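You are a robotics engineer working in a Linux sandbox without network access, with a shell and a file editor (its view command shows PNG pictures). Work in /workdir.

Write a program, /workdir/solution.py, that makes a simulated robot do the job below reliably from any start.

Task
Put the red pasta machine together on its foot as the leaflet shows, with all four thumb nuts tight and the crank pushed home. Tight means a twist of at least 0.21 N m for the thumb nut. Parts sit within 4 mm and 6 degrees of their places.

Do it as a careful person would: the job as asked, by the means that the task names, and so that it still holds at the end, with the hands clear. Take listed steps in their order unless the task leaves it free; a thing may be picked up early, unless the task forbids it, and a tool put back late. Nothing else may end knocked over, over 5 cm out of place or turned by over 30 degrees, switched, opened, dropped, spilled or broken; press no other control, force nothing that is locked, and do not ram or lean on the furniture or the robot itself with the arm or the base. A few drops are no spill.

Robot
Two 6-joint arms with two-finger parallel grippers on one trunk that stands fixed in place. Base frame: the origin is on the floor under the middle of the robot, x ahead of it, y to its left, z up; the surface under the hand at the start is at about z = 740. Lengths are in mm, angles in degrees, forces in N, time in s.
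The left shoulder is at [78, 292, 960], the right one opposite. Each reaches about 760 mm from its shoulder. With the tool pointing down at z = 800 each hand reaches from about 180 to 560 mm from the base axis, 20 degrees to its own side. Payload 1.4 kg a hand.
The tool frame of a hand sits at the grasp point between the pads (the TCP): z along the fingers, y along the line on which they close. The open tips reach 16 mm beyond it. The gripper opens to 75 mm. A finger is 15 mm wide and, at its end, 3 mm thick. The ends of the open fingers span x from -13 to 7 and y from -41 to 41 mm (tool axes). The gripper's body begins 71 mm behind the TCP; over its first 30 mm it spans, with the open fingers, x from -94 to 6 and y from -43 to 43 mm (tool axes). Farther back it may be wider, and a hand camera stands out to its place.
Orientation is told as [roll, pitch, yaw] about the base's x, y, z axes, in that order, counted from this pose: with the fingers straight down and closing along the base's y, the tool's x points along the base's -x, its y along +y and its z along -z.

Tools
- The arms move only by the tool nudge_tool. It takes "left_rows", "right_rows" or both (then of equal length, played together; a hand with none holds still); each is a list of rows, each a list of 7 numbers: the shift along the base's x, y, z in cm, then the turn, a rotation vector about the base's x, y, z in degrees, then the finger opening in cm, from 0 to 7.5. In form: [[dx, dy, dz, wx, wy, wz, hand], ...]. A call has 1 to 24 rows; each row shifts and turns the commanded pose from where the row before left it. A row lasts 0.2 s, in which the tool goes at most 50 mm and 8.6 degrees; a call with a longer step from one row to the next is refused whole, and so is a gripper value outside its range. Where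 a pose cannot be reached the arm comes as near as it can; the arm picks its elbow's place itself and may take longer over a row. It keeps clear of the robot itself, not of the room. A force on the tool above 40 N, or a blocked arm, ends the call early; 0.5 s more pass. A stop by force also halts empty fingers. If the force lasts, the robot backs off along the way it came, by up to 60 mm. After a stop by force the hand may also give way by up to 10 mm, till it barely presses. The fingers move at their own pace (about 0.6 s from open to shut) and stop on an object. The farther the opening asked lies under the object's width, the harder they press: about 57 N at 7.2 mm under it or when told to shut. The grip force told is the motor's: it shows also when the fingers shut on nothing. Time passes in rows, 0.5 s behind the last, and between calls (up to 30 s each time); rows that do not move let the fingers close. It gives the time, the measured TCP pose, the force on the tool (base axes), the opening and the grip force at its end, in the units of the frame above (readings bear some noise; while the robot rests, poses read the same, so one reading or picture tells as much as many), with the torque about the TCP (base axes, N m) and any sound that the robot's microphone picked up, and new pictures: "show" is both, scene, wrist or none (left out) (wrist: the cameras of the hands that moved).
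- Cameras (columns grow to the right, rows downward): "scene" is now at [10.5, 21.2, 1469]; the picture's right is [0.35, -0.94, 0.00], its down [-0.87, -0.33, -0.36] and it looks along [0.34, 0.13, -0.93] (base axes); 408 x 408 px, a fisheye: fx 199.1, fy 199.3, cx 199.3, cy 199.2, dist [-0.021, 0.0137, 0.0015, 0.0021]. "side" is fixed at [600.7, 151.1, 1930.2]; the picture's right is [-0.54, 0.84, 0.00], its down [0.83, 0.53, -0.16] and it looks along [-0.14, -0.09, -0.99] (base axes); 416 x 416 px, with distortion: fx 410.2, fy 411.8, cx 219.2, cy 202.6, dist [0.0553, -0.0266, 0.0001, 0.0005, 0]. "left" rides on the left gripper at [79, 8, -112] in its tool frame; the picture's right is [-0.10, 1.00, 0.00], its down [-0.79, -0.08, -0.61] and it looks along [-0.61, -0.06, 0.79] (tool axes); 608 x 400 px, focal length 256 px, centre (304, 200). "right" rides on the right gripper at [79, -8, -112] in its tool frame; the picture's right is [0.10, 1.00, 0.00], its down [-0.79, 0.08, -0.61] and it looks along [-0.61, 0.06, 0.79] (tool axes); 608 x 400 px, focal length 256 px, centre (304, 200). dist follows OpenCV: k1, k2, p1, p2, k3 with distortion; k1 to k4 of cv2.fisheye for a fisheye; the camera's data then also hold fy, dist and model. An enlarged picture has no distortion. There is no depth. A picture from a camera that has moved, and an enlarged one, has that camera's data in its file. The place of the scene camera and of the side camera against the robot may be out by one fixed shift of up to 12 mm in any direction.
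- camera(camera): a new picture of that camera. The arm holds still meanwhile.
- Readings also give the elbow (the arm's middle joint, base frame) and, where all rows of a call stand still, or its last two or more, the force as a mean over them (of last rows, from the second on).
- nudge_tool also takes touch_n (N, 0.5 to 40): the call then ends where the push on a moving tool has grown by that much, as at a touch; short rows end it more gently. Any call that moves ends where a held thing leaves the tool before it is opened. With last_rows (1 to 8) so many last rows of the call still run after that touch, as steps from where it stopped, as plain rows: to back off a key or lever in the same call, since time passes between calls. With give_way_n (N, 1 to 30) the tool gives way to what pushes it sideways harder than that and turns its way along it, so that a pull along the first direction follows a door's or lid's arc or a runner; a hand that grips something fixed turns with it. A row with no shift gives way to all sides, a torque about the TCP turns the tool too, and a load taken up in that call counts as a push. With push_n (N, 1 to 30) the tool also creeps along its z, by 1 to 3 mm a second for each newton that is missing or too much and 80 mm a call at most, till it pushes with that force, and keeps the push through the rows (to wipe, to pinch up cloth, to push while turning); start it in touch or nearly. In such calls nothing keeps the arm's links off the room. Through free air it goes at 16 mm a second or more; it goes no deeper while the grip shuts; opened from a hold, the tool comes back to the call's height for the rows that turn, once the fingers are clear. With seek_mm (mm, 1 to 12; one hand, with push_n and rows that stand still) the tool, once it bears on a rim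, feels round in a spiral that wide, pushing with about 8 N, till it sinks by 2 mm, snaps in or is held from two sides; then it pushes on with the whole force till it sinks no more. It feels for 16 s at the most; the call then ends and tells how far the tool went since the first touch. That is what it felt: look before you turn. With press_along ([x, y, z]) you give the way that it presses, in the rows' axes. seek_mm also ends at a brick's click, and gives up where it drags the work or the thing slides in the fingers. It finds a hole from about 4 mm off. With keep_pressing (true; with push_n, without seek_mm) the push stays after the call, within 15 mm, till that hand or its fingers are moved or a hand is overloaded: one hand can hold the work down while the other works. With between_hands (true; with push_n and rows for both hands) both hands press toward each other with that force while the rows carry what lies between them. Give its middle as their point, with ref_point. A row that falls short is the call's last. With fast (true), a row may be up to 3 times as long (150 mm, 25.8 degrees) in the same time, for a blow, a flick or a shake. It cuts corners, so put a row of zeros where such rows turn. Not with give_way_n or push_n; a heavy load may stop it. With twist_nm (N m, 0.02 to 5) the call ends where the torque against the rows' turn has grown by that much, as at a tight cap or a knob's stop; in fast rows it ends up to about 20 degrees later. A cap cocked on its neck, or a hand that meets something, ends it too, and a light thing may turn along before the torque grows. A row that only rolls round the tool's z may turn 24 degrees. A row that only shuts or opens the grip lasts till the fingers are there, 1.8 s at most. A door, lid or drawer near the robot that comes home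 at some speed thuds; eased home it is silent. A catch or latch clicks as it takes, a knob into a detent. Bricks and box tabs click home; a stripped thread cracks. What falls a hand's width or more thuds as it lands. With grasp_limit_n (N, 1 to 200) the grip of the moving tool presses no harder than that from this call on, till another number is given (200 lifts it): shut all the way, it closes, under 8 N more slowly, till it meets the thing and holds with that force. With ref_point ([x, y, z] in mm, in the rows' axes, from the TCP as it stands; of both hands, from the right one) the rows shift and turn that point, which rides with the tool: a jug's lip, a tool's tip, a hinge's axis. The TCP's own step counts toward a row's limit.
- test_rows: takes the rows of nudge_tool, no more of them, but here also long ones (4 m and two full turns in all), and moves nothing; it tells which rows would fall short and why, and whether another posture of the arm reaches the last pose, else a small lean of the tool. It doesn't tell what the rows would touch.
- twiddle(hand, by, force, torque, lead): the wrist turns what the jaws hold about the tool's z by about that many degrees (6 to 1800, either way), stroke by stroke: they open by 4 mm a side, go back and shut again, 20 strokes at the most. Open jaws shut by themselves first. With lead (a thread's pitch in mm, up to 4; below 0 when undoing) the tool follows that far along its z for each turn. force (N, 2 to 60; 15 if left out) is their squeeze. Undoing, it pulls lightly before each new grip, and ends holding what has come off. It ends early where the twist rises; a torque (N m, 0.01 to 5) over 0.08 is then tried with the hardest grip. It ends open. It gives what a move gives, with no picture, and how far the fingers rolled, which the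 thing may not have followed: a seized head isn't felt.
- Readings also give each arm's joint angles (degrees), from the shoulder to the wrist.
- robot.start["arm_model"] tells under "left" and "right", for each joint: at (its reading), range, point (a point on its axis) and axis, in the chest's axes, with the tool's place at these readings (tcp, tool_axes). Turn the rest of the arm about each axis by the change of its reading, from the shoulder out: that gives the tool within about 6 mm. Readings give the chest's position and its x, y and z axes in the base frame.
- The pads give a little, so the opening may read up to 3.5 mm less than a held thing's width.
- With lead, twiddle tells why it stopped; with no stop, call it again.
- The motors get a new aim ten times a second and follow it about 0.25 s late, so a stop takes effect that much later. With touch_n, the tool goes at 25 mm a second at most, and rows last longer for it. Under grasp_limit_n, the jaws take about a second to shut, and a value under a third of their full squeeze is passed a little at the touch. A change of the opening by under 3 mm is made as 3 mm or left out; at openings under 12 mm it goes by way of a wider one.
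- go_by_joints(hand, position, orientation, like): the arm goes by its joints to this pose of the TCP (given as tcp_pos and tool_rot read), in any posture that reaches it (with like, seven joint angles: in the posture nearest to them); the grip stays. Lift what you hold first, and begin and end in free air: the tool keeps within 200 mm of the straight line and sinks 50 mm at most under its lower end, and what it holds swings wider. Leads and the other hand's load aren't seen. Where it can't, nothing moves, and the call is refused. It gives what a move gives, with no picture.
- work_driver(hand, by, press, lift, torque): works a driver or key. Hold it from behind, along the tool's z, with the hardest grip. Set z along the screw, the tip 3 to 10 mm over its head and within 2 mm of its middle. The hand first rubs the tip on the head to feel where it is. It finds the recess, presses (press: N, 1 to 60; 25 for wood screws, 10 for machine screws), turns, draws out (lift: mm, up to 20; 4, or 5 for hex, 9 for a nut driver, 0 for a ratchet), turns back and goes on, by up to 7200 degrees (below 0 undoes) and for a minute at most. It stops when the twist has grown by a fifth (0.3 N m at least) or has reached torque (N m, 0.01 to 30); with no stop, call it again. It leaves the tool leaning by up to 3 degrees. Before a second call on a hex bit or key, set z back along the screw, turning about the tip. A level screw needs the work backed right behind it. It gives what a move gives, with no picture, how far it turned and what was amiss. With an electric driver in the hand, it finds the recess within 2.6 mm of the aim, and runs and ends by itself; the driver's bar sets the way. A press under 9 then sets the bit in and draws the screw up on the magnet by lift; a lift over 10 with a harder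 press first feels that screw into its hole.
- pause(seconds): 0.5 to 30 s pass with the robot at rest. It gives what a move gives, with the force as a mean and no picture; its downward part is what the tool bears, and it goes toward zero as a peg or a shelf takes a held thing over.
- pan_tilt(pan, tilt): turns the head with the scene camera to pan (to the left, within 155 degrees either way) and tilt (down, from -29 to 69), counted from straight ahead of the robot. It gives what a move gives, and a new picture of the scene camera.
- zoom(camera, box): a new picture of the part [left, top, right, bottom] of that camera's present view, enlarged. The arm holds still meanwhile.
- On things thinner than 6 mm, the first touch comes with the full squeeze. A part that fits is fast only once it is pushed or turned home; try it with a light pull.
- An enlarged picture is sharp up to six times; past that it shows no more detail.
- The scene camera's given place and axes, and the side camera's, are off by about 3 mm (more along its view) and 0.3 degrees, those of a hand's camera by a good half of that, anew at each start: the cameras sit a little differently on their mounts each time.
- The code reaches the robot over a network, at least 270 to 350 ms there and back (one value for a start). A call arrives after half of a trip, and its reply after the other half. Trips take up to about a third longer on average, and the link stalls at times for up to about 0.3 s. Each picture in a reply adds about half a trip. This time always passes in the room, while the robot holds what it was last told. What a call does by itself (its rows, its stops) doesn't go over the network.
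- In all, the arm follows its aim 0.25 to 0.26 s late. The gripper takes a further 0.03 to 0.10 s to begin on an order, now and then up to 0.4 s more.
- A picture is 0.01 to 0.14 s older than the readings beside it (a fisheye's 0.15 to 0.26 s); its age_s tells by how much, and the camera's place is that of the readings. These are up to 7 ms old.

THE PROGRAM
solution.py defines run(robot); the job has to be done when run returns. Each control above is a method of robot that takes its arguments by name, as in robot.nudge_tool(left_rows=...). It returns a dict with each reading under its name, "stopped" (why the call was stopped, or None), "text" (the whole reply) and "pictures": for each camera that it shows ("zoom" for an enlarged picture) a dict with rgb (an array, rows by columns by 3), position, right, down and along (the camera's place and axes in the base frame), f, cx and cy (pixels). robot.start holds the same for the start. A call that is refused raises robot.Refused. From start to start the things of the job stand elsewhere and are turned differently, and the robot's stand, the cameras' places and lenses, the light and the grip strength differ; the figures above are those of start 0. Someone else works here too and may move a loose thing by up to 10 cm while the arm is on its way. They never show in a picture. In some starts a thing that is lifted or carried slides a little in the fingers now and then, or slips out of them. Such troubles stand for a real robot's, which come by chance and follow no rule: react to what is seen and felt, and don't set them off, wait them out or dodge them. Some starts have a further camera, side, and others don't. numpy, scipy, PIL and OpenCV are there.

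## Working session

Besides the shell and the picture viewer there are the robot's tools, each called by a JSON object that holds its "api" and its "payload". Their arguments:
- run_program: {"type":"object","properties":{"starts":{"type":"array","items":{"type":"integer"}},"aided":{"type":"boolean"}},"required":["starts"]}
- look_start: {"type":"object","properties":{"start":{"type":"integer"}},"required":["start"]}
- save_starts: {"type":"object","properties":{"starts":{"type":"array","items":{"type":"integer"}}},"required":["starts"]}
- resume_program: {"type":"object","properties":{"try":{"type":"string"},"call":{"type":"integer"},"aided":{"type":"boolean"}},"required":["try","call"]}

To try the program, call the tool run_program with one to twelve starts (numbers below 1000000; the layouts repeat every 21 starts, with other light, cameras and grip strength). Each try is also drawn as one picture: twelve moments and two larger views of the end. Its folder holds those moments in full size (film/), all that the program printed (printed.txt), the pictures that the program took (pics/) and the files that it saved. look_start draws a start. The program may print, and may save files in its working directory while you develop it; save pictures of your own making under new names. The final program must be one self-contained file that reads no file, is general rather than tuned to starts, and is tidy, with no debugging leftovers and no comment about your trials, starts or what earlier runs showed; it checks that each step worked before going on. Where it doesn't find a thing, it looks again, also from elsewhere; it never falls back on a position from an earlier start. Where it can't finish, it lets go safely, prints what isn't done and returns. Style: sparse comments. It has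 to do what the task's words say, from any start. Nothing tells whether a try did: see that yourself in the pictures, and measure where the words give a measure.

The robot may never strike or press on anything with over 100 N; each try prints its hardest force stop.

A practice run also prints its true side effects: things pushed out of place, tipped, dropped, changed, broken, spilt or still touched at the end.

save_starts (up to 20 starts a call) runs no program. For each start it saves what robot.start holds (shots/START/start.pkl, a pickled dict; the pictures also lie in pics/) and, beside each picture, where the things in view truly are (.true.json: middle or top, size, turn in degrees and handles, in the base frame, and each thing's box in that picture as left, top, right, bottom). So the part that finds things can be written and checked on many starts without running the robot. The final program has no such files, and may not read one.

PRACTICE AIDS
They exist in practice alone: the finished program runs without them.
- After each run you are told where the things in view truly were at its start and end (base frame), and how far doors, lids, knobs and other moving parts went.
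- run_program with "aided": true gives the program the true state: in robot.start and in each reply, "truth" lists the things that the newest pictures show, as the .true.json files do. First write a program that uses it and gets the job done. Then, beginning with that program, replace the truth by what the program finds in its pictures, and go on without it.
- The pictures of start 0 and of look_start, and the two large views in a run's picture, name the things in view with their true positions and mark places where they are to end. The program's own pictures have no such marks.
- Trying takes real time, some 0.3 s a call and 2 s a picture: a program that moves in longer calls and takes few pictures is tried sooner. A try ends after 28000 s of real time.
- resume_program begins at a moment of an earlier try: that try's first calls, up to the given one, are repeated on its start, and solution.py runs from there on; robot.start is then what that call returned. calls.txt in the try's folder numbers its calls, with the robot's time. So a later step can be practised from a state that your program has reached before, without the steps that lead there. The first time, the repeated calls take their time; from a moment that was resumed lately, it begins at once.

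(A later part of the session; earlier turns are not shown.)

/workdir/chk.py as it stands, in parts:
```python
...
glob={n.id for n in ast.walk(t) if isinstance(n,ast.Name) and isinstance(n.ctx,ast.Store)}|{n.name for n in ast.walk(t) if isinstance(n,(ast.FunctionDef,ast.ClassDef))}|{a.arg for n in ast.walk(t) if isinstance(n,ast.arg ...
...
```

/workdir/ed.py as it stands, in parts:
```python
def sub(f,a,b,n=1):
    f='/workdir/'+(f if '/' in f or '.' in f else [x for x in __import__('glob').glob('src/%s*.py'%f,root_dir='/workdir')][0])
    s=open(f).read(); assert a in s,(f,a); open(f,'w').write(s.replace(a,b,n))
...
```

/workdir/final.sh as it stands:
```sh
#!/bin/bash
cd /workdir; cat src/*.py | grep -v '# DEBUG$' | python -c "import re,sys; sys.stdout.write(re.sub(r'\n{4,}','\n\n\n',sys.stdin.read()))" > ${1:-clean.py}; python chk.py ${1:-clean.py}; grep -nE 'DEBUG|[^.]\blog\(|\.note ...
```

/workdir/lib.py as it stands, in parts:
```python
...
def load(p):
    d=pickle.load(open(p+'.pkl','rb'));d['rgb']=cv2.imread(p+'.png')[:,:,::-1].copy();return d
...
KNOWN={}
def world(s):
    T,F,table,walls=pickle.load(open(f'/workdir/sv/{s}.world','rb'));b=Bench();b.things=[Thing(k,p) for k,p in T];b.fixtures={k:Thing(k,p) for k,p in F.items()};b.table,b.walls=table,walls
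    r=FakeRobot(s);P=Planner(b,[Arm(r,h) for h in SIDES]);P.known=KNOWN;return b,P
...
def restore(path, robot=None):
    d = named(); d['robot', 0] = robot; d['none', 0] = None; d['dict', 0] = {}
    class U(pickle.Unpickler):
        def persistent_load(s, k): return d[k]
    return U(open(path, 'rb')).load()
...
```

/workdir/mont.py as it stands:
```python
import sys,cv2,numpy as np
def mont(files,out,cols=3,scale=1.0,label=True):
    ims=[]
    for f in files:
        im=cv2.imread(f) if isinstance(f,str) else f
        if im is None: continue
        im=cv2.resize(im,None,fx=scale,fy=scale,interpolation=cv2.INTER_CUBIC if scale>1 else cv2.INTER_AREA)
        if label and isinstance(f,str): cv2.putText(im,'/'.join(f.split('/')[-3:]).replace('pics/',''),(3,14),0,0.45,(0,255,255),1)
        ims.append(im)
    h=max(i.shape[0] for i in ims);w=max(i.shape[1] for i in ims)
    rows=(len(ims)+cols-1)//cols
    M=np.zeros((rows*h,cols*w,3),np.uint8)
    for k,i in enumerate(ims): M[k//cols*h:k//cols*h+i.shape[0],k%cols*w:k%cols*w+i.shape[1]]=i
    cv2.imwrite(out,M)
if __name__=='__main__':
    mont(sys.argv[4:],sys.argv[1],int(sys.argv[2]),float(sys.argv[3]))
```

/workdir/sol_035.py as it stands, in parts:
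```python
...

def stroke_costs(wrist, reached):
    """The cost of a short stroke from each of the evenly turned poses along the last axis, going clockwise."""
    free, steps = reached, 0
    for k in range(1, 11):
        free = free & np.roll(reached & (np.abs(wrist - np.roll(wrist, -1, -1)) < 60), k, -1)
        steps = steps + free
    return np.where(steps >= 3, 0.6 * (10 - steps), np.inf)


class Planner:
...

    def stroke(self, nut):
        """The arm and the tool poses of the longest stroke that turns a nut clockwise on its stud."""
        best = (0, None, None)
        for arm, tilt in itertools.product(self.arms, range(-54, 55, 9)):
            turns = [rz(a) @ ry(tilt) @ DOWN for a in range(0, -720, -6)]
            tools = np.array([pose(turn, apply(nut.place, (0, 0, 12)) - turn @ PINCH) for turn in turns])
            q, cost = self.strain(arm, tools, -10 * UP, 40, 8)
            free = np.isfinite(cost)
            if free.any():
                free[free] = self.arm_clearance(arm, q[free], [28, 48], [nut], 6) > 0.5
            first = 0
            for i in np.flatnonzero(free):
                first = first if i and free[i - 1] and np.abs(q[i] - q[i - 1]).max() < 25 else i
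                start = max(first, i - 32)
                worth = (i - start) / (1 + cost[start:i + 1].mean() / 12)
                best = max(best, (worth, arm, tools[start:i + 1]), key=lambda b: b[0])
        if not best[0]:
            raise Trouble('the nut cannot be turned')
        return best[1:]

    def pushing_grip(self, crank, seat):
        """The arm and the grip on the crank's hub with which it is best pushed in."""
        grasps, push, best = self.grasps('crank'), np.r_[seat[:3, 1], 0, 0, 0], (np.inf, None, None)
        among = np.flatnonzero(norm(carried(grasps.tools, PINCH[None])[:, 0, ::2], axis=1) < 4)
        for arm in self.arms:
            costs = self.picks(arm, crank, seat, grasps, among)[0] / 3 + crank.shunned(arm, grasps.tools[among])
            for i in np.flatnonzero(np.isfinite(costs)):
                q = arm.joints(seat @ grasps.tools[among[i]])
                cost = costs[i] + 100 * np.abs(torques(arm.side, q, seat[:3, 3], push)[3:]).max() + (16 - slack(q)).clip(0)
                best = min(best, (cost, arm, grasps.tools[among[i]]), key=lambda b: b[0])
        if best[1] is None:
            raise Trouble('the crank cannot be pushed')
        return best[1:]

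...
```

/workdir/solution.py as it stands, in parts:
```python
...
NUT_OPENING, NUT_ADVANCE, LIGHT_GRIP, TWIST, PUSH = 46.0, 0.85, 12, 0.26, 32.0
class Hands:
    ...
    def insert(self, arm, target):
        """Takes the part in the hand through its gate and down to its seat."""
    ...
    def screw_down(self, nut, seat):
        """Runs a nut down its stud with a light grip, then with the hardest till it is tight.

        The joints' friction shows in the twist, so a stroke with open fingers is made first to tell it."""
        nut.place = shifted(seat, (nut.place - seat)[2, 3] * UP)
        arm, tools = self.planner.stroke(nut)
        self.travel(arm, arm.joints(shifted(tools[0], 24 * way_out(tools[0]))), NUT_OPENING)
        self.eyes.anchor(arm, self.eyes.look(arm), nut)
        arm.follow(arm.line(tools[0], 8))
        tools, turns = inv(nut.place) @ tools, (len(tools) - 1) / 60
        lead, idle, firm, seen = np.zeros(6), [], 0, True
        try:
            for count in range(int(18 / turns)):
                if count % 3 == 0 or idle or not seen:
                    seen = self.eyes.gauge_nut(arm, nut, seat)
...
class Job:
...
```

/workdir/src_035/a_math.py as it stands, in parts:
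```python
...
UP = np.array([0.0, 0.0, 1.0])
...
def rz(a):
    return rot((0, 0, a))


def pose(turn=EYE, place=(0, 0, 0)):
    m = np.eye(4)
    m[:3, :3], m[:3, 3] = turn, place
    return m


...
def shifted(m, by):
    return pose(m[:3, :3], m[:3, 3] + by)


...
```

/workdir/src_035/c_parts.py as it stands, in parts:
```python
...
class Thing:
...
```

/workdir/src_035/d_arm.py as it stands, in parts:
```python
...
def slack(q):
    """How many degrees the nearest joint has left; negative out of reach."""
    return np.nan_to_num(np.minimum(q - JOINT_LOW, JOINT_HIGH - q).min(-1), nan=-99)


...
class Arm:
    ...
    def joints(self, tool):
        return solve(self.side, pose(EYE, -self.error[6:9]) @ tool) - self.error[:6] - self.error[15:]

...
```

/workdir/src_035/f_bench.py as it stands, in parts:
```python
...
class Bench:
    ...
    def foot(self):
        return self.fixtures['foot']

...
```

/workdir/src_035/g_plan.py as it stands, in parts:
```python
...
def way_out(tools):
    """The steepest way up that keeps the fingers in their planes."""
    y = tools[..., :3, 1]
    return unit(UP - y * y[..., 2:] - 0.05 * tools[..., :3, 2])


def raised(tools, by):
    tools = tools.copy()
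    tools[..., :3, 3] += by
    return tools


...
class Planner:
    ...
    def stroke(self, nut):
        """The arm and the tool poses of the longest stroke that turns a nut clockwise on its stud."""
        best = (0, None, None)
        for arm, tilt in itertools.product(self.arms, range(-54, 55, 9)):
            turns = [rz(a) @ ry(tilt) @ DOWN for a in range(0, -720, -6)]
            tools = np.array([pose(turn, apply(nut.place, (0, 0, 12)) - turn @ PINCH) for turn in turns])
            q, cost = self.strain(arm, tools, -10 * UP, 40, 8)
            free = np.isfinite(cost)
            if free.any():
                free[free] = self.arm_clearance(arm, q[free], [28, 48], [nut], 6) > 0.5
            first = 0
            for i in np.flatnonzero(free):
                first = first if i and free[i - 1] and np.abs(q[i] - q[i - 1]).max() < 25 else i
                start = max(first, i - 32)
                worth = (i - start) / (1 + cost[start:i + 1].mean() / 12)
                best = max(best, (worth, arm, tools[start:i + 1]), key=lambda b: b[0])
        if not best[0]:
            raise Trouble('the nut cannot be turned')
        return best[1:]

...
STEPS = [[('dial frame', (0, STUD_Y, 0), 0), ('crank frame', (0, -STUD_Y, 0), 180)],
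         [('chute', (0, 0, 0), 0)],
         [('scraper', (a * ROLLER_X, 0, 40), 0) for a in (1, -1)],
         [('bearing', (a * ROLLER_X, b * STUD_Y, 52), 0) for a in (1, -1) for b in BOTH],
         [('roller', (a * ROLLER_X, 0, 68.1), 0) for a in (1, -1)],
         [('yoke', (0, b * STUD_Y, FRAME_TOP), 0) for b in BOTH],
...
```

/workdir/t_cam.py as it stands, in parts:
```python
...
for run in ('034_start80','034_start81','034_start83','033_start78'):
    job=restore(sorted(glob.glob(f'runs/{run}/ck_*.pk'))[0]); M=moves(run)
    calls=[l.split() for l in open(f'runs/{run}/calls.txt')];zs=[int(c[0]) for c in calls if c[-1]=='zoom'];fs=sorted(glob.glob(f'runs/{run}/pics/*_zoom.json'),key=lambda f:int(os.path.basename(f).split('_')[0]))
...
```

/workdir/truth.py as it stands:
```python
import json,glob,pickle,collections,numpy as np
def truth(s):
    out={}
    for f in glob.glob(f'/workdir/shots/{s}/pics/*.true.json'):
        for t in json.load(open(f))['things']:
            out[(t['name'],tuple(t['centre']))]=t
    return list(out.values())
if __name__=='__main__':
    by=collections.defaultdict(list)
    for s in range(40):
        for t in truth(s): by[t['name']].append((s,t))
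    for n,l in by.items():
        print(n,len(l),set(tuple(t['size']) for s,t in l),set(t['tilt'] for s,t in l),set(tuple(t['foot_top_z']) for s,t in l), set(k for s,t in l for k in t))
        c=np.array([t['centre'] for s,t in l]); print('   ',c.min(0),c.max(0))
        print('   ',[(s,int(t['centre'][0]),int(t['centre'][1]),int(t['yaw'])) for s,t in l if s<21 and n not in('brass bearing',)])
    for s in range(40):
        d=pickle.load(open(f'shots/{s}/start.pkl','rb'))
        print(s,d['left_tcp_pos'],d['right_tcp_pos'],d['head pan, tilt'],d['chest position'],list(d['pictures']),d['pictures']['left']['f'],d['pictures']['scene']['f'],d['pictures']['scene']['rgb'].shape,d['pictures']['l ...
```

```bash
cd /workdir; cat > t_hover.py <<'E'
from lib import *
def build(s,shift=(0,0,0),yaw=0):
    b,P=world(s)
    b.foot.place=pose(rz(yaw)@b.foot.place[:3,:3],b.foot.place[:3,3]+shift)
    b.things=[t for t in b.things if t.kind in('hopper','crank')]
    nuts=[]
    for step in STEPS[:7]:
        for k,at,a in step:
            t=Thing(k,b.foot.place@pose(rz(a),at));t.fitted=True;b.things.append(t)
            if k=='nut':nuts.append(t)
    return b,P,nuts
if __name__=='__main__':
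  for s in map(int,sys.argv[1:]):
    b,P,nuts=build(s);out=[]
    for n in nuts:
        seat=n.place
        for h in (6,0):
            n.place=shifted(seat,h*UP)
            try:
                arm,tools=P.stroke(n);q=arm.joints(shifted(tools[0],24*way_out(tools[0])))
                out.append(f'{arm.name[0]}{len(tools)}:{slack(q):.0f}/{q[2]:.0f}')
            except Trouble as e: out.append('X')
    print(s,b.foot.place[:3,3].round(),out,flush=True)
E
time (python t_hover.py 19 0 1 2 3 4 5 6 7 8 9 > /tmp/h1 2>&1 & python t_hover.py 10 11 12 13 14 15 16 17 18 20 > /tmp/h2 2>&1; wait); cat /tmp/h1 /tmp/h2
```

```text
19 [ 509. -107.  788.] ['r25:2/32', 'r25:4/35', 'r19:19/41', 'r19:21/43', 'r33:9/71', 'r33:10/72', 'r26:5/40', 'r26:7/42']
0 [519.  97. 788.] ['r19:25/47', 'r19:26/48', 'l24:12/41', 'l25:3/30', 'l25:9/41', 'l26:0/30', 'l33:9/65', 'l33:9/66']
1 [520.   2. 788.] ['r23:17/39', 'r22:22/44', 'l22:9/31', 'l22:12/34', 'r28:4/48', 'r31:2/46', 'l28:5/48', 'l32:2/47']
2 [514. -97. 788.] ['r25:7/38', 'r25:9/40', 'r19:12/34', 'r19:15/37', 'r33:10/67', 'r33:12/68', 'r25:2/32', 'r26:10/44']
3 [513.  -4. 788.] ['r23:10/32', 'r23:13/35', 'l23:11/33', 'l23:14/36', 'r32:3/50', 'r33:4/52', 'l30:2/47', 'l33:3/49']
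4 [509.  -2. 788.] ['r23:13/37', 'r23:15/39', 'l23:15/37', 'l23:17/39', 'r33:3/52', 'r33:4/54', 'l32:3/50', 'l33:4/52']
5 [510.  -1. 788.] ['r23:13/35', 'r23:15/37', 'l23:15/38', 'l23:17/40', 'r33:2/51', 'r33:4/52', 'l32:3/50', 'l33:4/52']
6 [508. -44. 788.] ['r25:10/40', 'r24:5/31', 'l22:21/43', 'l21:23/45', 'r33:7/62', 'r33:8/63', 'l28:3/43', 'l28:3/42']
7 [518.   4. 788.] ['r23:18/40', 'r22:23/45', 'l22:13/35', 'l22:16/38', 'r28:4/47', 'r30:3/47', 'l30:2/47', 'l33:2/49']
8 [518.   6. 788.] ['r23:19/41', 'r22:23/45', 'l22:14/36', 'l22:17/39', 'r28:5/47', 'r31:2/46', 'l30:3/48', 'l33:2/49']
9 [ 515. -103.  788.] ['r25:6/37', 'r25:8/39', 'r19:12/34', 'r19:15/37', 'r33:9/67', 'r33:9/69', 'r26:7/42', 'r26:9/44']
10 [513. -46. 788.] ['r23:11/37', 'r25:9/37', 'l22:17/39', 'l22:19/41', 'r33:6/60', 'r33:8/61', 'l26:2/38', 'l28:3/42']
11 [519.   3. 788.] ['r23:17/39', 'r22:22/44', 'l22:11/33', 'l22:14/36', 'r28:4/47', 'r30:3/47', 'l29:2/46', 'l32:3/48']
12 [524.  48. 788.] ['r21:9/31', 'r22:12/34', 'l23:16/41', 'l25:8/33', 'r26:1/35', 'r26:3/37', 'l33:5/55', 'l33:6/56']
13 [520.  98. 788.] ['r19:24/46', 'r19:26/48', 'l24:12/41', 'l25:3/30', 'l25:9/41', 'l26:0/30', 'l33:9/65', 'l33:9/66']
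14 [ 515. -108.  788.] ['r25:6/37', 'r25:8/39', 'r19:13/35', 'r19:16/38', 'r33:9/68', 'r33:10/70', 'r26:8/43', 'r26:5/38']
15 [522.  -3. 788.] ['r22:19/41', 'r22:21/43', 'l23:20/42', 'l23:22/44', 'r28:4/47', 'r32:2/46', 'l28:3/45', 'l30:2/44']
16 [518.  42. 788.] ['r22:17/39', 'r22:19/41', 'l22:16/40', 'l24:17/44', 'r26:4/42', 'r27:6/44', 'l33:5/57', 'l33:7/58']
17 [519.   2. 788.] ['r23:18/40', 'r22:23/45', 'l22:11/33', 'l22:14/36', 'r28:5/48', 'r32:2/47', 'l30:2/46', 'l32:3/48']
18 [510.   1. 788.] ['r23:13/36', 'r23:15/38', 'l23:16/39', 'l23:18/42', 'r33:2/51', 'r33:4/52', 'l33:3/51', 'l33:5/52']
20 [524.  50. 788.] ['r20:28/50', 'r21:11/33', 'l23:16/41', 'l25:9/34', 'r26:1/33', 'r26:3/36', 'l33:5/55', 'l33:6/57']
real	0m11.403s
user	0m21.114s
sys	0m0.196s
```

```bash
cd /workdir; for d in $(ls -d runs/0*); do echo "$(basename $d | cut -c1-3) $(stat -c '%Y' $d/solution.py) $(stat -c '%Y' $d) $(stat -c '%Y' $d/printed.txt) $(tail -1 $d/calls.txt | cut -d' ' -f1,2)"; done | awk '{printf "%s dur=%dmin/%dmin calls=%s t=%s\n",$1,($3-$2)/60,($4-$2)/60,$5,$6}' | awk '$3!~/calls=[0-9][0-9]?$/' | column -c 200 | tail -50; ls -la --time-style=full-iso runs/036_start86 runs/034_start83 | cut -c24-
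```

```text
ent    4096 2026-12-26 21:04:24.245440490 +0000 .
ent    4096 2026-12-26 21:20:29.185481189 +0000 ..
ent   21978 1970-01-01 00:00:00.000000000 +0000 calls.txt
ent 7818078 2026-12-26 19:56:53.927900149 +0000 ck_0028.pk
ent 7822295 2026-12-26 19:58:27.842997142 +0000 ck_0054.pk
ent 7822295 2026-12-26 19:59:40.043237414 +0000 ck_0074.pk
ent 7822751 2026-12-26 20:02:27.599599320 +0000 ck_0114.pk
ent 7822737 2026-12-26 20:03:49.946828929 +0000 ck_0141.pk
ent 7822716 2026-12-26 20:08:47.235688286 +0000 ck_0214.pk
ent 7822695 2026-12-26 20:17:09.526196492 +0000 ck_0312.pk
ent 7822667 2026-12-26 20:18:43.409324886 +0000 ck_0341.pk
ent 7822639 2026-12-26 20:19:57.581741885 +0000 ck_0365.pk
ent 7822611 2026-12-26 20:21:53.174085493 +0000 ck_0398.pk
ent 7822583 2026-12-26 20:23:02.162536887 +0000 ck_0420.pk
ent 7822555 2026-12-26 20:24:25.201043631 +0000 ck_0446.pk
ent 7822527 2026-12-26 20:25:56.345343146 +0000 ck_0475.pk
ent 7822499 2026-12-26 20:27:28.324707241 +0000 ck_0503.pk
ent 7822471 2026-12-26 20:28:39.162513968 +0000 ck_0530.pk
ent 7822475 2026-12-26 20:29:47.195269979 +0000 ck_0552.pk
ent 7822433 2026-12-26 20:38:07.354348270 +0000 ck_0649.pk
ent 7822433 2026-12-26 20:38:55.733074574 +0000 ck_0665.pk
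ent 7822437 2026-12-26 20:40:07.410440561 +0000 ck_0687.pk
ent 7822395 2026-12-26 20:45:44.626012466 +0000 ck_0759.pk
ent 7822399 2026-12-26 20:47:58.317398905 +0000 ck_0798.pk
ent 7822357 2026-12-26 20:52:41.891602438 +0000 ck_0847.pk
ent 7822357 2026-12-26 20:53:30.566648853 +0000 ck_0866.pk
ent 7822361 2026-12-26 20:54:55.016879256 +0000 ck_0893.pk
ent 7822319 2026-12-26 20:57:55.933424111 +0000 ck_0944.pk
ent 7822297 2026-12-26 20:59:22.023484504 +0000 ck_0968.pk
ent 7822298 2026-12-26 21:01:06.998469188 +0000 ck_0992.pk
ent 7822292 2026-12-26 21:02:35.927395585 +0000 ck_1013.pk
ent     292 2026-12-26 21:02:35.927395585 +0000 cks.txt
ent    4096 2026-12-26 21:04:24.173440487 +0000 film
ent  952166 1970-01-01 00:00:00.000000000 +0000 film.png
ent   87702 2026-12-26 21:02:35.927395585 +0000 log.txt
ent  842020 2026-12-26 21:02:35.923148582 +0000 moves.pk
ent   36864 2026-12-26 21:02:25.513435482 +0000 n
ent   20480 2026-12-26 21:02:24.606138557 +0000 pics
ent      45 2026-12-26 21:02:35.927395585 +0000 printed.txt
ent  166546 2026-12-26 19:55:12.468733980 +0000 solution.py



ent   4096 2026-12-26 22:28:58.217654501 +0000 .
ent   4096 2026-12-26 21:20:29.185481189 +0000 ..
ent  22340 1970-01-01 00:00:00.000000000 +0000 calls.txt
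ent   4096 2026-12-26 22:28:58.145654498 +0000 film
ent 898198 1970-01-01 00:00:00.000000000 +0000 film.png
ent  20480 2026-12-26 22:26:49.454015926 +0000 pics
ent    477 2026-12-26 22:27:01.215929429 +0000 printed.txt
ent 154844 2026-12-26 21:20:29.191757143 +0000 solution.pybash: column: command not found
```

```bash
cd /workdir; cat > t_hover2.py <<'E'
from t_hover import *
rng=np.random.default_rng(int(sys.argv[1]));bad=n_all=0;lens=[]
for s in map(int,sys.argv[2:]):
  for k in range(3):
    b,P,nuts=build(s,(*rng.normal(0,3,2),0),rng.normal(0,0.7))
    for a in P.arms: a.error=rng.normal(0,1,len(a.error))*a.ERROR_SIGMAS
    for i,n in enumerate(nuts):
        seat=n.place
        n.place=shifted(seat,rng.uniform(0,8)*UP)
        try:
            arm,tools=P.stroke(n);q=arm.joints(shifted(tools[0],24*way_out(tools[0])));n_all+=1;lens.append(len(tools))
            if slack(q)<0: bad+=1;print('hover out of reach',s,i,arm.name,len(tools),q.round(),arm.joints(tools[0]).round(),flush=True)
        except Trouble as e: print('X',s,i,e)
        n.place=seat
print(bad,n_all,np.mean(lens),min(lens))
E
time (python t_hover2.py 1 19 19 19 0 1 2 3 4 5 6 7 8 9 > /tmp/h1 2>&1 & python t_hover2.py 2 10 11 12 13 14 15 16 17 18 20 19 19 > /tmp/h2 2>&1; wait); cat /tmp/h1 /tmp/h2; grep -n "^JOINT_LOW" -A1 solution.py; sed -n 417,457p solution.py
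```

```text
0 156 26.17948717948718 17
hover out of reach 14 0 right 25 [  1.  61.  29.  88.  54. -78.] [  1.  58.  42.  79.  54. -78.]
1 144 25.72222222222222 19
328:JOINT_LOW = np.array([-148.0, -88, 22, -87, 3, -118])
329-JOINT_HIGH = np.array([173.0, 118, 174, 87, 177, 118])
class Arm:
    """Moves one arm against its friction and keeps track of how far its readings are from the truth."""

    # The error holds: joint offsets, shift of the base, twist of the camera, passing joint errors (play and flex).
    ERROR_SIGMAS = np.r_[1.5, 2.5, 2.5, 2.5, 1.5, 1.5, 8, 8, 5, 2, 2, 2, 0.25, 0.25, 0.25, [0.15] * 6]
    LEAST_STEP = np.array([0.06, 0.15, 0.35, 0.1, 0.06, 0.08])
    STEP_NOISE = np.array([0.08, 0.2, 0.45, 0.14, 0.08, 0.1])

    def __init__(self, robot, name):
        self.robot, self.name, self.side = robot, name, SIDES[name]
        self.error, self.error_cov = np.zeros(21), np.diag(self.ERROR_SIGMAS ** 2)
        self.command = self.read_tool(robot.start)
        self.lens = View(robot.start['pictures'][name], picture_place(robot.start['pictures'][name]))
        self.mount = inv(self.command) @ self.lens.place
        self.q = solve(self.side, self.command)
        self.width = self.opening = min(75.0, robot.start[name + '_gripper_width'])
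        self.bias, self.extra_band = np.array([0, -0.2, -0.15, -0.1, 0, 0]), np.zeros(6)
        self.pulse_leads = {way: np.zeros(6) for way in BOTH}
        self.held = self.in_hand = self.last_seen = self.as_taken = None
        self.weight, self.force, self.torque, self.calls = 0.0, np.zeros(3), np.zeros(3), 0
        self.parked, self.adrift = False, True

    def read_tool(self, reply):
        turn = Rotation.from_euler('xyz', reply[self.name + '_tool_rot'], degrees=True).as_matrix()
        return pose(turn @ DOWN, reply[self.name + '_tcp_pos'])

    def links(self, q=None, error=None):
        q, error = self.q if q is None else q, self.error if error is None else error
        shift = pose(EYE, error[6:9])
        return [shift @ m for m in chain(self.side, q + error[:6] + error[15:])]

    def tool(self, q=None):
        return self.links(q)[6]

    def camera(self, q=None, error=None):
        error = self.error if error is None else error
        return self.links(q, error)[6] @ nudged(self.mount, error[9:15])

    def joints(self, tool):
        return solve(self.side, pose(EYE, -self.error[6:9]) @ tool) - self.error[:6] - self.error[15:]

real	0m19.713s
user	0m37.694s
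sys	0m0.152s
```

```bash
cd /workdir; python - <<'E'
import glob,os,time
import numpy as np
for r in ['036_start84','036_start85','036_start86','036_start103']:
    t=np.sort([os.path.getmtime(f) for f in glob.glob(f'runs/{r}/pics/*.png')]);t0=os.path.getmtime(f'runs/{r}/solution.py')
    print(r,len(t),'end',round((t[-1]-t0)/60),'pics per 8 min',np.histogram((t-t0)/60,np.arange(0,104,8))[0])
E
python - <<'E'
import sys; sys.path.insert(0,'/workdir')
import os; os.chdir('/workdir')
from ed import *
sub('g_',"""            first = 0
            for i in np.flatnonzero(free):
                first = first if i and free[i - 1] and np.abs(q[i] - q[i - 1]).max() < 25 else i
                start = max(first, i - 32)
                worth = (i - start) / (1 + cost[start:i + 1].mean() / 12)
""","""            first, open_above = 0, slack(arm.joints(raised(tools, NUT_HOVER * way_out(tools)))) > 0.5
            for i in np.flatnonzero(free):
                first = first if i and free[i - 1] and open_above[first] and np.abs(q[i] - q[i - 1]).max() < 25 else i
                start = max(first, i - 32)
                worth = open_above[start] * (i - start) / (1 + cost[start:i + 1].mean() / 12)
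""")
sub('i_',"shifted(tools[0], 24 * way_out(tools[0]))), NUT_OPENING)","shifted(tools[0], NUT_HOVER * way_out(tools[0]))), NUT_OPENING)")
E
grep -n "^PINCH" -B3 -A4 src/g_plan.py; grep -n "^HOVER\|HOVER *[,=].*=" src/*.py; grep -n "^def unit" -A3 src/a_math.py
```

```text
036_start84 452 end -29972000 pics per 8 min [0 0 0 0 0 0 0 0 0 0 0 0]
036_start85 328 end -29972000 pics per 8 min [0 0 0 0 0 0 0 0 0 0 0 0]
036_start86 310 end -29972000 pics per 8 min [0 0 0 0 0 0 0 0 0 0 0 0]
036_start103 350 end -29972000 pics per 8 min [0 0 0 0 0 0 0 0 0 0 0 0]
2-
3-# ---------------------------------------------------------------- grasps
4-
5:PINCH, TIPS = np.array([-1.0, 0.0, 9.0]), np.array([0.0, 0.0, 16.0])
6-LENS, GAZE = np.array([79.0, 0.0, -112.0]), np.array([-0.61, 0.0, 0.79])
7-HANDLE = np.array([0.0, -30.0, -58.4])
8-X, Y, Z = EYE
9-
src/g_plan.py:158:ROOMY, HOVER, OTHER_ARM = 10.0, 45.0, 265.0
93:def unit(v):
94-    return v / (norm(v, axis=-1, keepdims=True) + 1e-12)
95-
96-
```

```bash
cd /workdir; sed -i 's/^ROOMY, HOVER, OTHER_ARM = 10.0, 45.0, 265.0/ROOMY, HOVER, NUT_HOVER, OTHER_ARM = 10.0, 45.0, 24.0, 265.0/' src/g_plan.py; ./final.sh sol_037.py; diff sol_035.py sol_037.py; for r in 036_start84 036_start85 036_start86 036_start103; do stat -c '%y %n' runs/$r/pics runs/$r/printed.txt | cut -c12-19,36-; done; time (python t_hover2.py 1 19 19 19 0 1 2 3 4 5 6 7 8 9 > /tmp/h1 2>&1 & python t_hover2.py 2 10 11 12 13 14 15 16 17 18 20 19 19 > /tmp/h2 2>&1; wait); cat /tmp/h1 /tmp/h2; python - <<'E'
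import glob,os,time
import numpy as np
for r in ['031_start67','033_start78','033_start79','034_start80','034_start83']:
    t=np.sort([os.path.getmtime(f) for f in glob.glob(f'runs/{r}/n/*')]);t0=os.path.getmtime(f'runs/{r}/solution.py')
    if len(t): print(r,len(t),'end',round((t[-1]-t0)/60),'notes per 8 min',np.histogram((t-t0)/60,np.arange(0,88,8))[0])
for d in sorted(glob.glob('runs/0*')):
    n=len(glob.glob(d[:8]+'_*'));c=open(d+'/calls.txt').read().split('\n')[-2].split()
    fs=[os.path.getmtime(f) for f in glob.glob(d+'/*') if os.path.isfile(f) and f.split('/')[-1] in('printed.txt','log.txt')]
    dur=(max(fs)-os.path.getmtime(d+'/solution.py'))
    if int(c[0])>120: print(d[5:],n,c[0],c[1],round(dur/60),'min',round(dur/float(c[1]),2),'real/sim',end=' | ')
E
```

```text
attrs never read set()
undefined set()
triple blanks 0
685:# Per material: log(R/G), log(B/G) and log brightness against the table's, each with its spread.
  2816  19422 154990 sol_037.py
1337c1337
< ROOMY, HOVER, OTHER_ARM = 10.0, 45.0, 265.0
---
> ROOMY, HOVER, NUT_HOVER, OTHER_ARM = 10.0, 45.0, 24.0, 265.0
1608c1608
<             first = 0
---
>             first, open_above = 0, slack(arm.joints(raised(tools, NUT_HOVER * way_out(tools)))) > 0.5
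1610c1610
<                 first = first if i and free[i - 1] and np.abs(q[i] - q[i - 1]).max() < 25 else i
---
>                 first = first if i and free[i - 1] and open_above[first] and np.abs(q[i] - q[i - 1]).max() < 25 else i
1612c1612
<                 worth = (i - start) / (1 + cost[start:i + 1].mean() / 12)
---
>                 worth = open_above[start] * (i - start) / (1 + cost[start:i + 1].mean() / 12)
2540c2540
<         self.travel(arm, arm.joints(shifted(tools[0], 24 * way_out(tools[0]))), NUT_OPENING)
---
>         self.travel(arm, arm.joints(shifted(tools[0], NUT_HOVER * way_out(tools[0]))), NUT_OPENING)
22:57:10 runs/036_start84/pics
22:57:18 runs/036_start84/printed.txt
22:36:38 runs/036_start85/pics
22:36:52 runs/036_start85/printed.txt
22:26:49 runs/036_start86/pics
22:27:01 runs/036_start86/printed.txt
22:30:27 runs/036_start103/pics
22:31:01 runs/036_start103/printed.txt
0 156 26.17948717948718 17
0 144 25.71527777777778 19
031_start67 888 end 59 notes per 8 min [154 149 188 136  66  68  80  47   0   0]
033_start78 1041 end 62 notes per 8 min [143 177 175 103 152 106  78 107   0   0]
033_start79 926 end 64 notes per 8 min [107 148 177 147  42 118  66 121   0   0]
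034_start80 960 end 67 notes per 8 min [104 147 163 174 104  70  64  96  38   0]
034_start83 917 end 67 notes per 8 min [102 146 130 174  92  66  76  88  43   0]
005_start20 2 143 230.2 4 min 1.06 real/sim | 006_start12 4 164 240.0 4 min 1.04 real/sim | 006_start18 4 164 229.9 4 min 1.06 real/sim | 006_start3 4 164 234.7 4 min 1.08 real/sim | 006_start6 4 164 221.8 4 min 1.06 real/sim | 013_start1 4 206 376.5 9 min 1.4 real/sim | 014_start1 4 178 359.4 8 min 1.39 real/sim | 014_start20 4 302 584.6 14 min 1.47 real/sim | 014_start4 4 207 403.4 10 min 1.56 real/sim | 015_start1 4 306 634.9 16 min 1.52 real/sim | 015_start20 4 217 399.1 8 min 1.15 real/sim | 015_start4 4 153 314.3 7 min 1.38 real/sim | 016_start1 4 247 523.7 13 min 1.49 real/sim | 016_start20 4 1268 2253.4 62 min 1.65 real/sim | 016_start4 4 335 779.0 23 min 1.77 real/sim | 018_start1 4 357 707.6 16 min 1.36 real/sim | 018_start20 4 548 1261.6 37 min 1.75 real/sim | 018_start4 4 163 311.8 8 min 1.5 real/sim | 019_start20 1 1215 2734.2 87 min 1.9 real/sim | 020_start0 4 357 666.3 20 min 1.77 real/sim | 020_start16 4 489 956.9 26 min 1.64 real/sim | 020_start18 4 198 466.2 14 min 1.85 real/sim | 020_start19 4 465 953.6 27 min 1.72 real/sim | 021_start21 5 510 891.9 25 min 1.67 real/sim | 021_start28 5 1627 3065.5 95 min 1.85 real/sim | 021_start30 5 1033 2210.4 62 min 1.69 real/sim | 021_start37 5 228 475.8 13 min 1.67 real/sim | 021_start41 5 1751 3346.9 120 min 2.15 real/sim | 022_start43 4 572 1403.0 35 min 1.49 real/sim | 022_start44 4 596 1405.0 33 min 1.42 real/sim | 022_start49 4 191 338.0 7 min 1.31 real/sim | 022_start54 4 455 1026.1 25 min 1.44 real/sim | 023_start46 4 402 872.8 27 min 1.83 real/sim | 023_start52 4 402 942.9 25 min 1.6 real/sim | 023_start64 4 422 987.2 27 min 1.64 real/sim | 023_start70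 4 499 1114.4 32 min 1.71 real/sim | 024_start22 4 293 640.8 16 min 1.49 real/sim | 024_start23 4 1231 2712.8 74 min 1.64 real/sim | 024_start27 4 1163 2559.7 62 min 1.46 real/sim | 024_start33 4 1246 2723.6 71 min 1.56 real/sim | 025_start26 4 355 1081.5 52 min 2.88 real/sim | 025_start31 4 1072 2484.0 79 min 1.9 real/sim | 025_start39 4 311 514.7 18 min 2.05 real/sim | 025_start42 4 1129 2633.6 83 min 1.89 real/sim | 026_start26 12 163 400.5 20 min 2.98 real/sim | 026_start39 12 181 404.8 19 min 2.76 real/sim | 031_start67 4 1061 2346.6 59 min 1.51 real/sim | 031_start68 4 1081 2381.9 60 min 1.51 real/sim | 031_start71 4 1080 2359.0 63 min 1.6 real/sim | 031_start72 4 1067 2151.3 52 min 1.46 real/sim | 032_start29 4 192 379.8 8 min 1.29 real/sim | 032_start50 4 187 393.2 8 min 1.26 real/sim | 032_start8 4 164 361.1 7 min 1.23 real/sim | 033_start76 4 1003 2222.2 55 min 1.49 real/sim | 033_start77 4 823 1609.5 38 min 1.43 real/sim | 033_start78 4 1249 2649.5 62 min 1.41 real/sim | 033_start79 4 1182 2585.6 64 min 1.49 real/sim | 034_start80 4 1148 2428.9 67 min 1.66 real/sim | 034_start81 4 1073 2396.4 70 min 1.76 real/sim | 034_start82 4 145 309.1 10 min 1.87 real/sim | 034_start83 4 1013 2286.1 67 min 1.77 real/sim | 036_start103 4 1178 2426.2 71 min 1.75 real/sim | 036_start84 4 1527 3195.4 97 min 1.82 real/sim | 036_start85 4 1110 2533.8 76 min 1.81 real/sim | 036_start86 4 1030 2367.0 67 min 1.69 real/sim | 
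real	0m20.676s
user	0m39.308s
sys	0m0.192s
```

```bash
cd /workdir; cat > t_hover3.py <<'E'
from lib import *
import re,textwrap
old=open('sol_035.py').read();old=textwrap.dedent(old[old.index('    def stroke(self, nut):'):old.index('    def pushing_grip(')]).replace('def stroke','def old_stroke');exec(old)
same=diff=bad_old=bad_new=0
for run in sys.argv[1:]:
    for f in sorted(glob.glob(f'runs/{run}/ck_*.pk'))[-11:]:
        d=restore(f)
        job=d if hasattr(d,'planner') else None
        P=job.planner if job else (d['planner'] if isinstance(d,dict) and 'planner' in d else None)
        if P is None: print(type(d),list(d)[:10] if isinstance(d,dict) else d);raise SystemExit
        P.known=KNOWN
        for n in [t for t in P.bench.things if t.kind=='nut' and t.fitted]:
            a,b=old_stroke(P,n),P.stroke(n)
            ok=[slack(arm.joints(shifted(t[0],NUT_HOVER*way_out(t[0]))))>=0 for arm,t in(a,b)]
            bad_old+=not ok[0];bad_new+=not ok[1]
            if a[0] is b[0] and a[1].shape==b[1].shape and np.allclose(a[1],b[1]): same+=1
            else: diff+=1;print(f,len(a[1]),len(b[1]),ok)
print('same',same,'different',diff,'hover unreachable old/new',bad_old,bad_new)
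E
time (python t_hover3.py 034_start80 034_start81 034_start83 > /tmp/h1 2>&1 & python t_hover3.py 033_start78 033_start79 033_start76 031_start67 > /tmp/h2 2>&1; wait); cat /tmp/h1 /tmp/h2; for s in 84 85 86; do echo == $s; cat runs/036_start$s/printed.txt; done
```

```text
same 103 different 0 hover unreachable old/new 0 0
same 139 different 0 hover unreachable old/new 0 0
== 84
Setback at the nut: the nut does not go on
Setback at the nut: the nut is gone
Setback at the nut: the nut is gone
The pasta machine is put together.
== 85
Setback at the dial frame: stopped in row 7 (left hand): the held thing left the tool; the commanded pose is now the measured one
Setback at the crank frame: out of reach
Setback at the chute: out of reach
Setback at the roller: the roller does not sit right
The pasta machine is put together.
== 86
Setback at the crank frame: stopped in row 7 (right hand): the held thing left the tool; the commanded pose is now the measured one
Setback at the scraper: stopped in row 4 (right hand): the force on the tool passed its limit at 40 N (the readings are from after the stop); the commanded pose is now the measured one
Setback at the nut: stopped in row 12 (right hand): the held thing left the tool; the commanded pose is now the measured one
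The pasta machine is put together.
real	0m35.850s
user	1m0.592s
sys	0m0.435s
```

View /workdir/runs/036_start84/film.png

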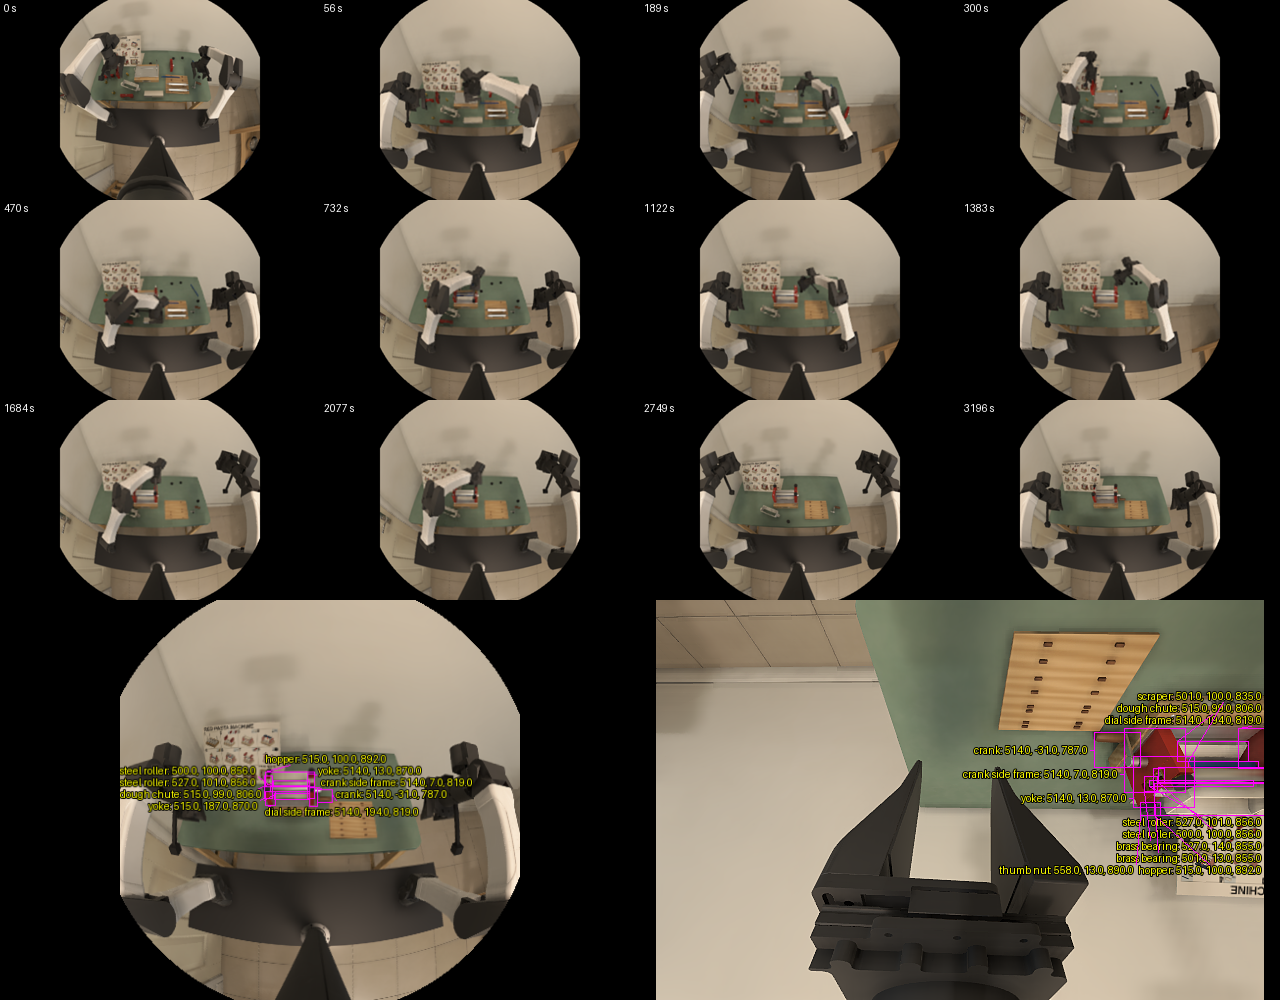

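View /workdir/runs/036_start85/film.png

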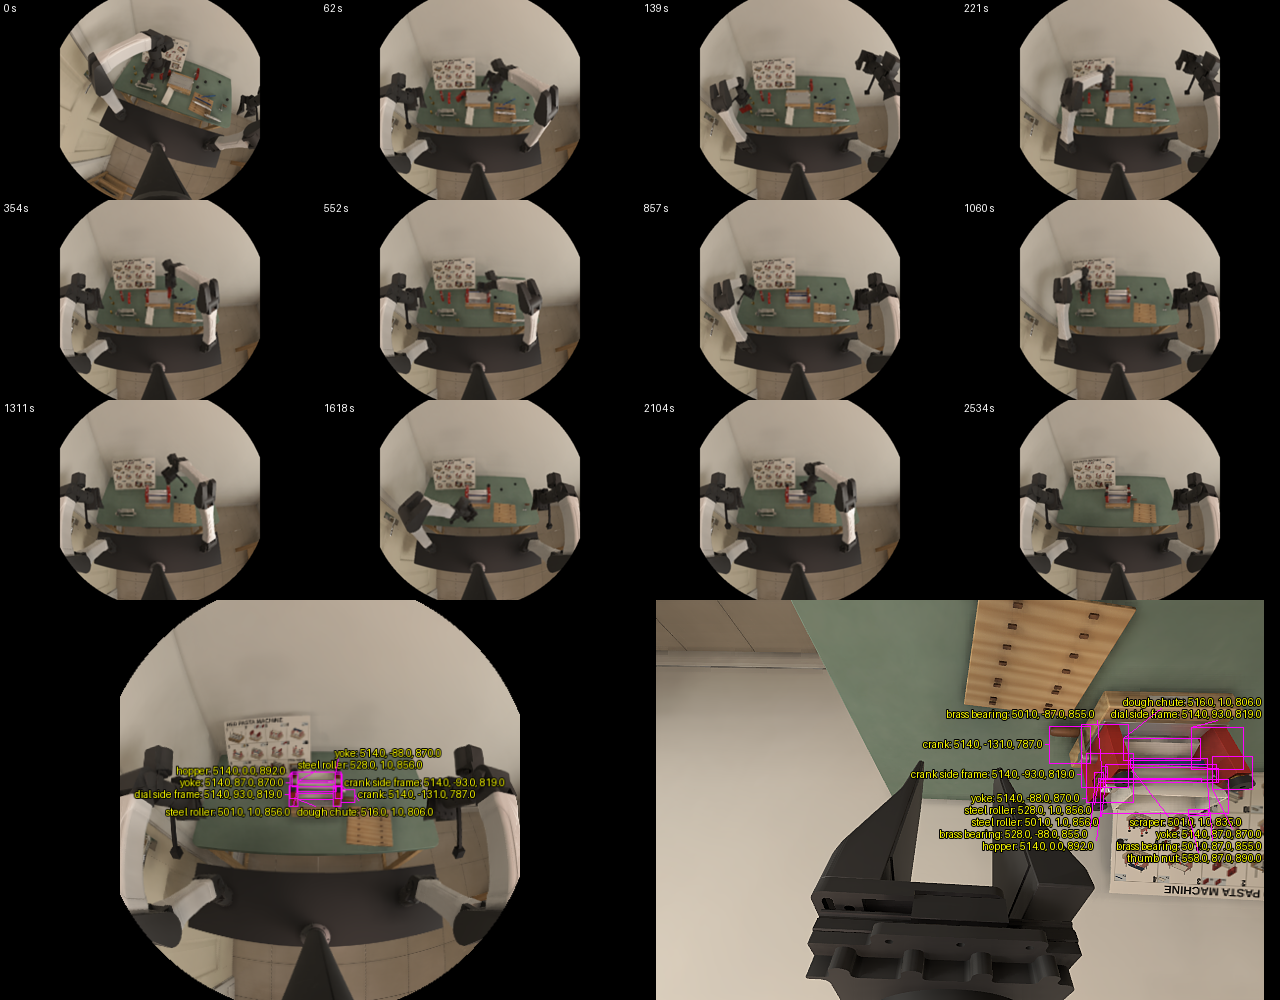

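View /workdir/runs/036_start86/film.png

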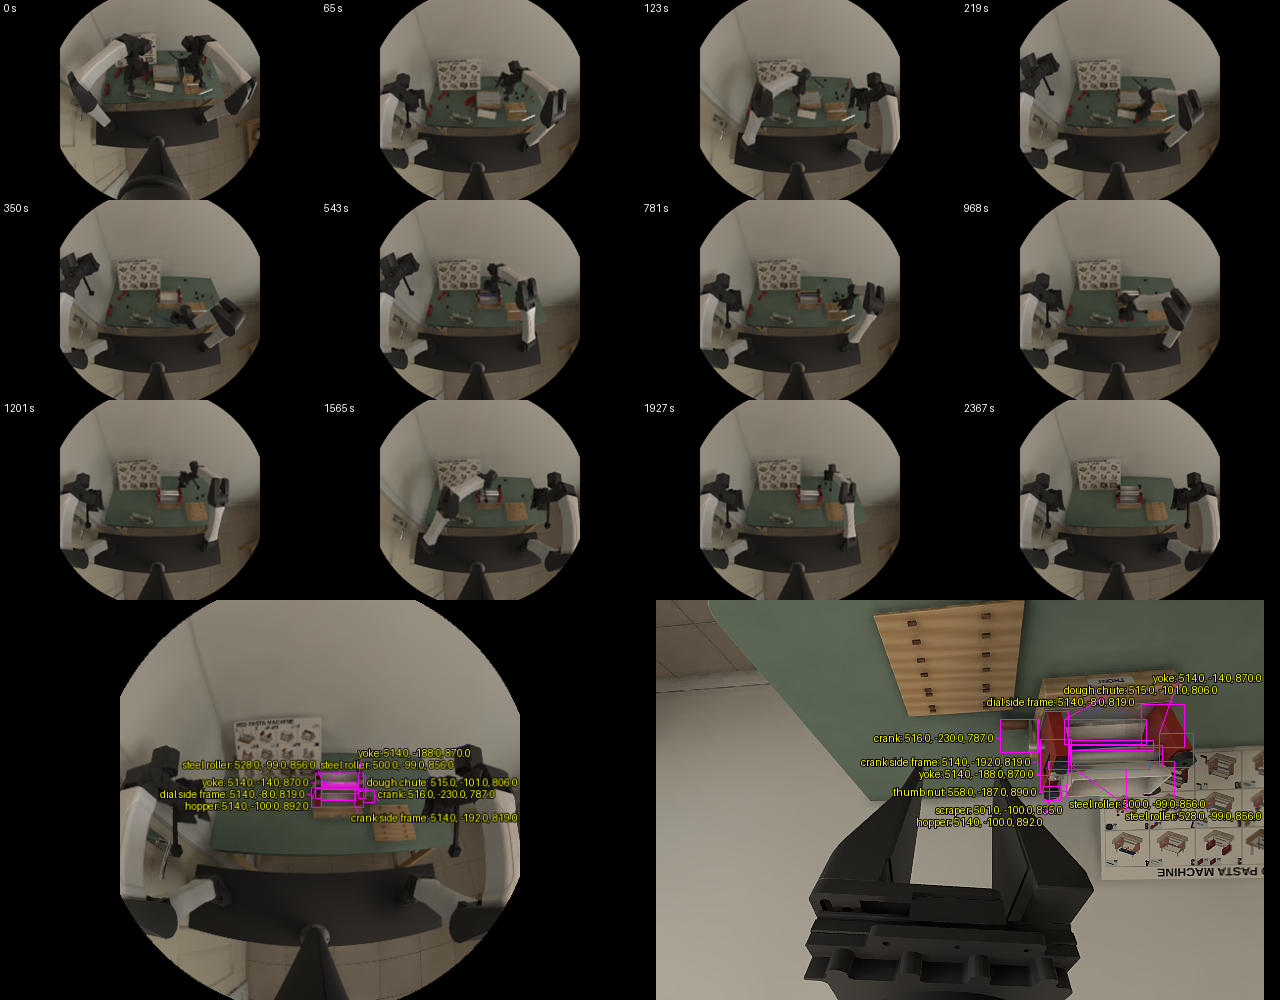

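```bash
cd /workdir; cp sol_037.py solution.py; python chk.py solution.py; python - <<'E'
import importlib.util,pickle
s=importlib.util.spec_from_file_location('solution','/workdir/solution.py');m=importlib.util.module_from_spec(s);s.loader.exec_module(m)
class R: start=pickle.load(open('/workdir/shots/19/start.pkl','rb'))
j=m.Job(R());print('loads',m.NUT_HOVER,len(j.to_do),callable(m.run))
E
grep -nE "open\(|pickle|import " solution.py; for r in 033_start78 033_start79 034_start80 034_start81 034_start82 034_start83; do echo "== $r"; sort runs/$r/printed.txt | uniq -c | cut -c1-170 | head -8; grep -iE "left the tool|passed its limit|is gone|fallen|trouble|setback" runs/$r/log.txt | cut -c1-150 | sed 's/^[0-9. ]*//' | sort | uniq -c | sort -rn | head -8; done
```

```text
attrs never read set()
undefined set()
triple blanks 0
loads 24.0 19 True
2:import collections
3:import copy
4:import itertools
6:import cv2
7:import numpy as np
8:from scipy.sparse.csgraph import dijkstra
9:from scipy.spatial import ConvexHull
10:from scipy.spatial.distance import cdist
11:from scipy.spatial.transform import Rotation
== 033_start78
      1 left 0 calls 1249 sim 2650 real 3741 cpu 136
      2 TROUBLE stopped in row 6 (left hand): the held thing left the tool; the commanded pose is now the measured one
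      2 TEXT stopped in row 6 (left hand): the held thing left the tool; the commanded pose is now the measured one ['stopped in row 6 (left hand
      1 TROUBLE stopped in row 8 (left hand): the held thing left the tool; the commanded pose is now the measured one
      1 TROUBLE stopped in row 7 (left hand): the held thing left the tool; the commanded pose is now the measured one
      1 TROUBLE stopped in row 3 (right hand): the force on the tool passed its limit at 40 N (the readings are from after the stop); the commanded
      1 TROUBLE stopped in row 13 (left hand): the force on the tool passed its limit at 40 N (the readings are from after the stop); the commanded
      1 TROUBLE missed the nut
      1 TEXT stopped in row 8 (left hand): the held thing left the tool; the commanded pose is now the measured one ['stopped in row 8 (left hand
== 033_start79
      1 left 0 calls 1182 sim 2586 real 3838 cpu 121
      1 TROUBLE out of reach
== 034_start80
      1 left 0 calls 1148 sim 2429 real 4040 cpu 133
      3 TROUBLE missed the chute
      1 TROUBLE the crank is gone
      1 TROUBLE the chute is gone
      1 TROUBLE the chute does not sit right
== 034_start81
      1 left 0 calls 1073 sim 2396 real 4222 cpu 116
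      1 TROUBLE the bearing is not as it seemed
      1 TROUBLE the bearing is gone
      1 TROUBLE missed the scraper
== 034_start82
      1 <run_path>.Trouble: out of reach
      1 left 19 calls 145 sim 309 real 577 cpu 19
     29 TROUBLE out of reach
      1 self.recover(trouble)
      1 self.empty_hands(trouble)
      1 raise trouble or Trouble(f'no headway with the {self.to_do[0][0]}')
      1 raise Trouble('out of reach')
      1 <run_path>.Trouble: out of reach
== 034_start83
      1 left 0 calls 1013 sim 2286 real 4041 cpu 119
```

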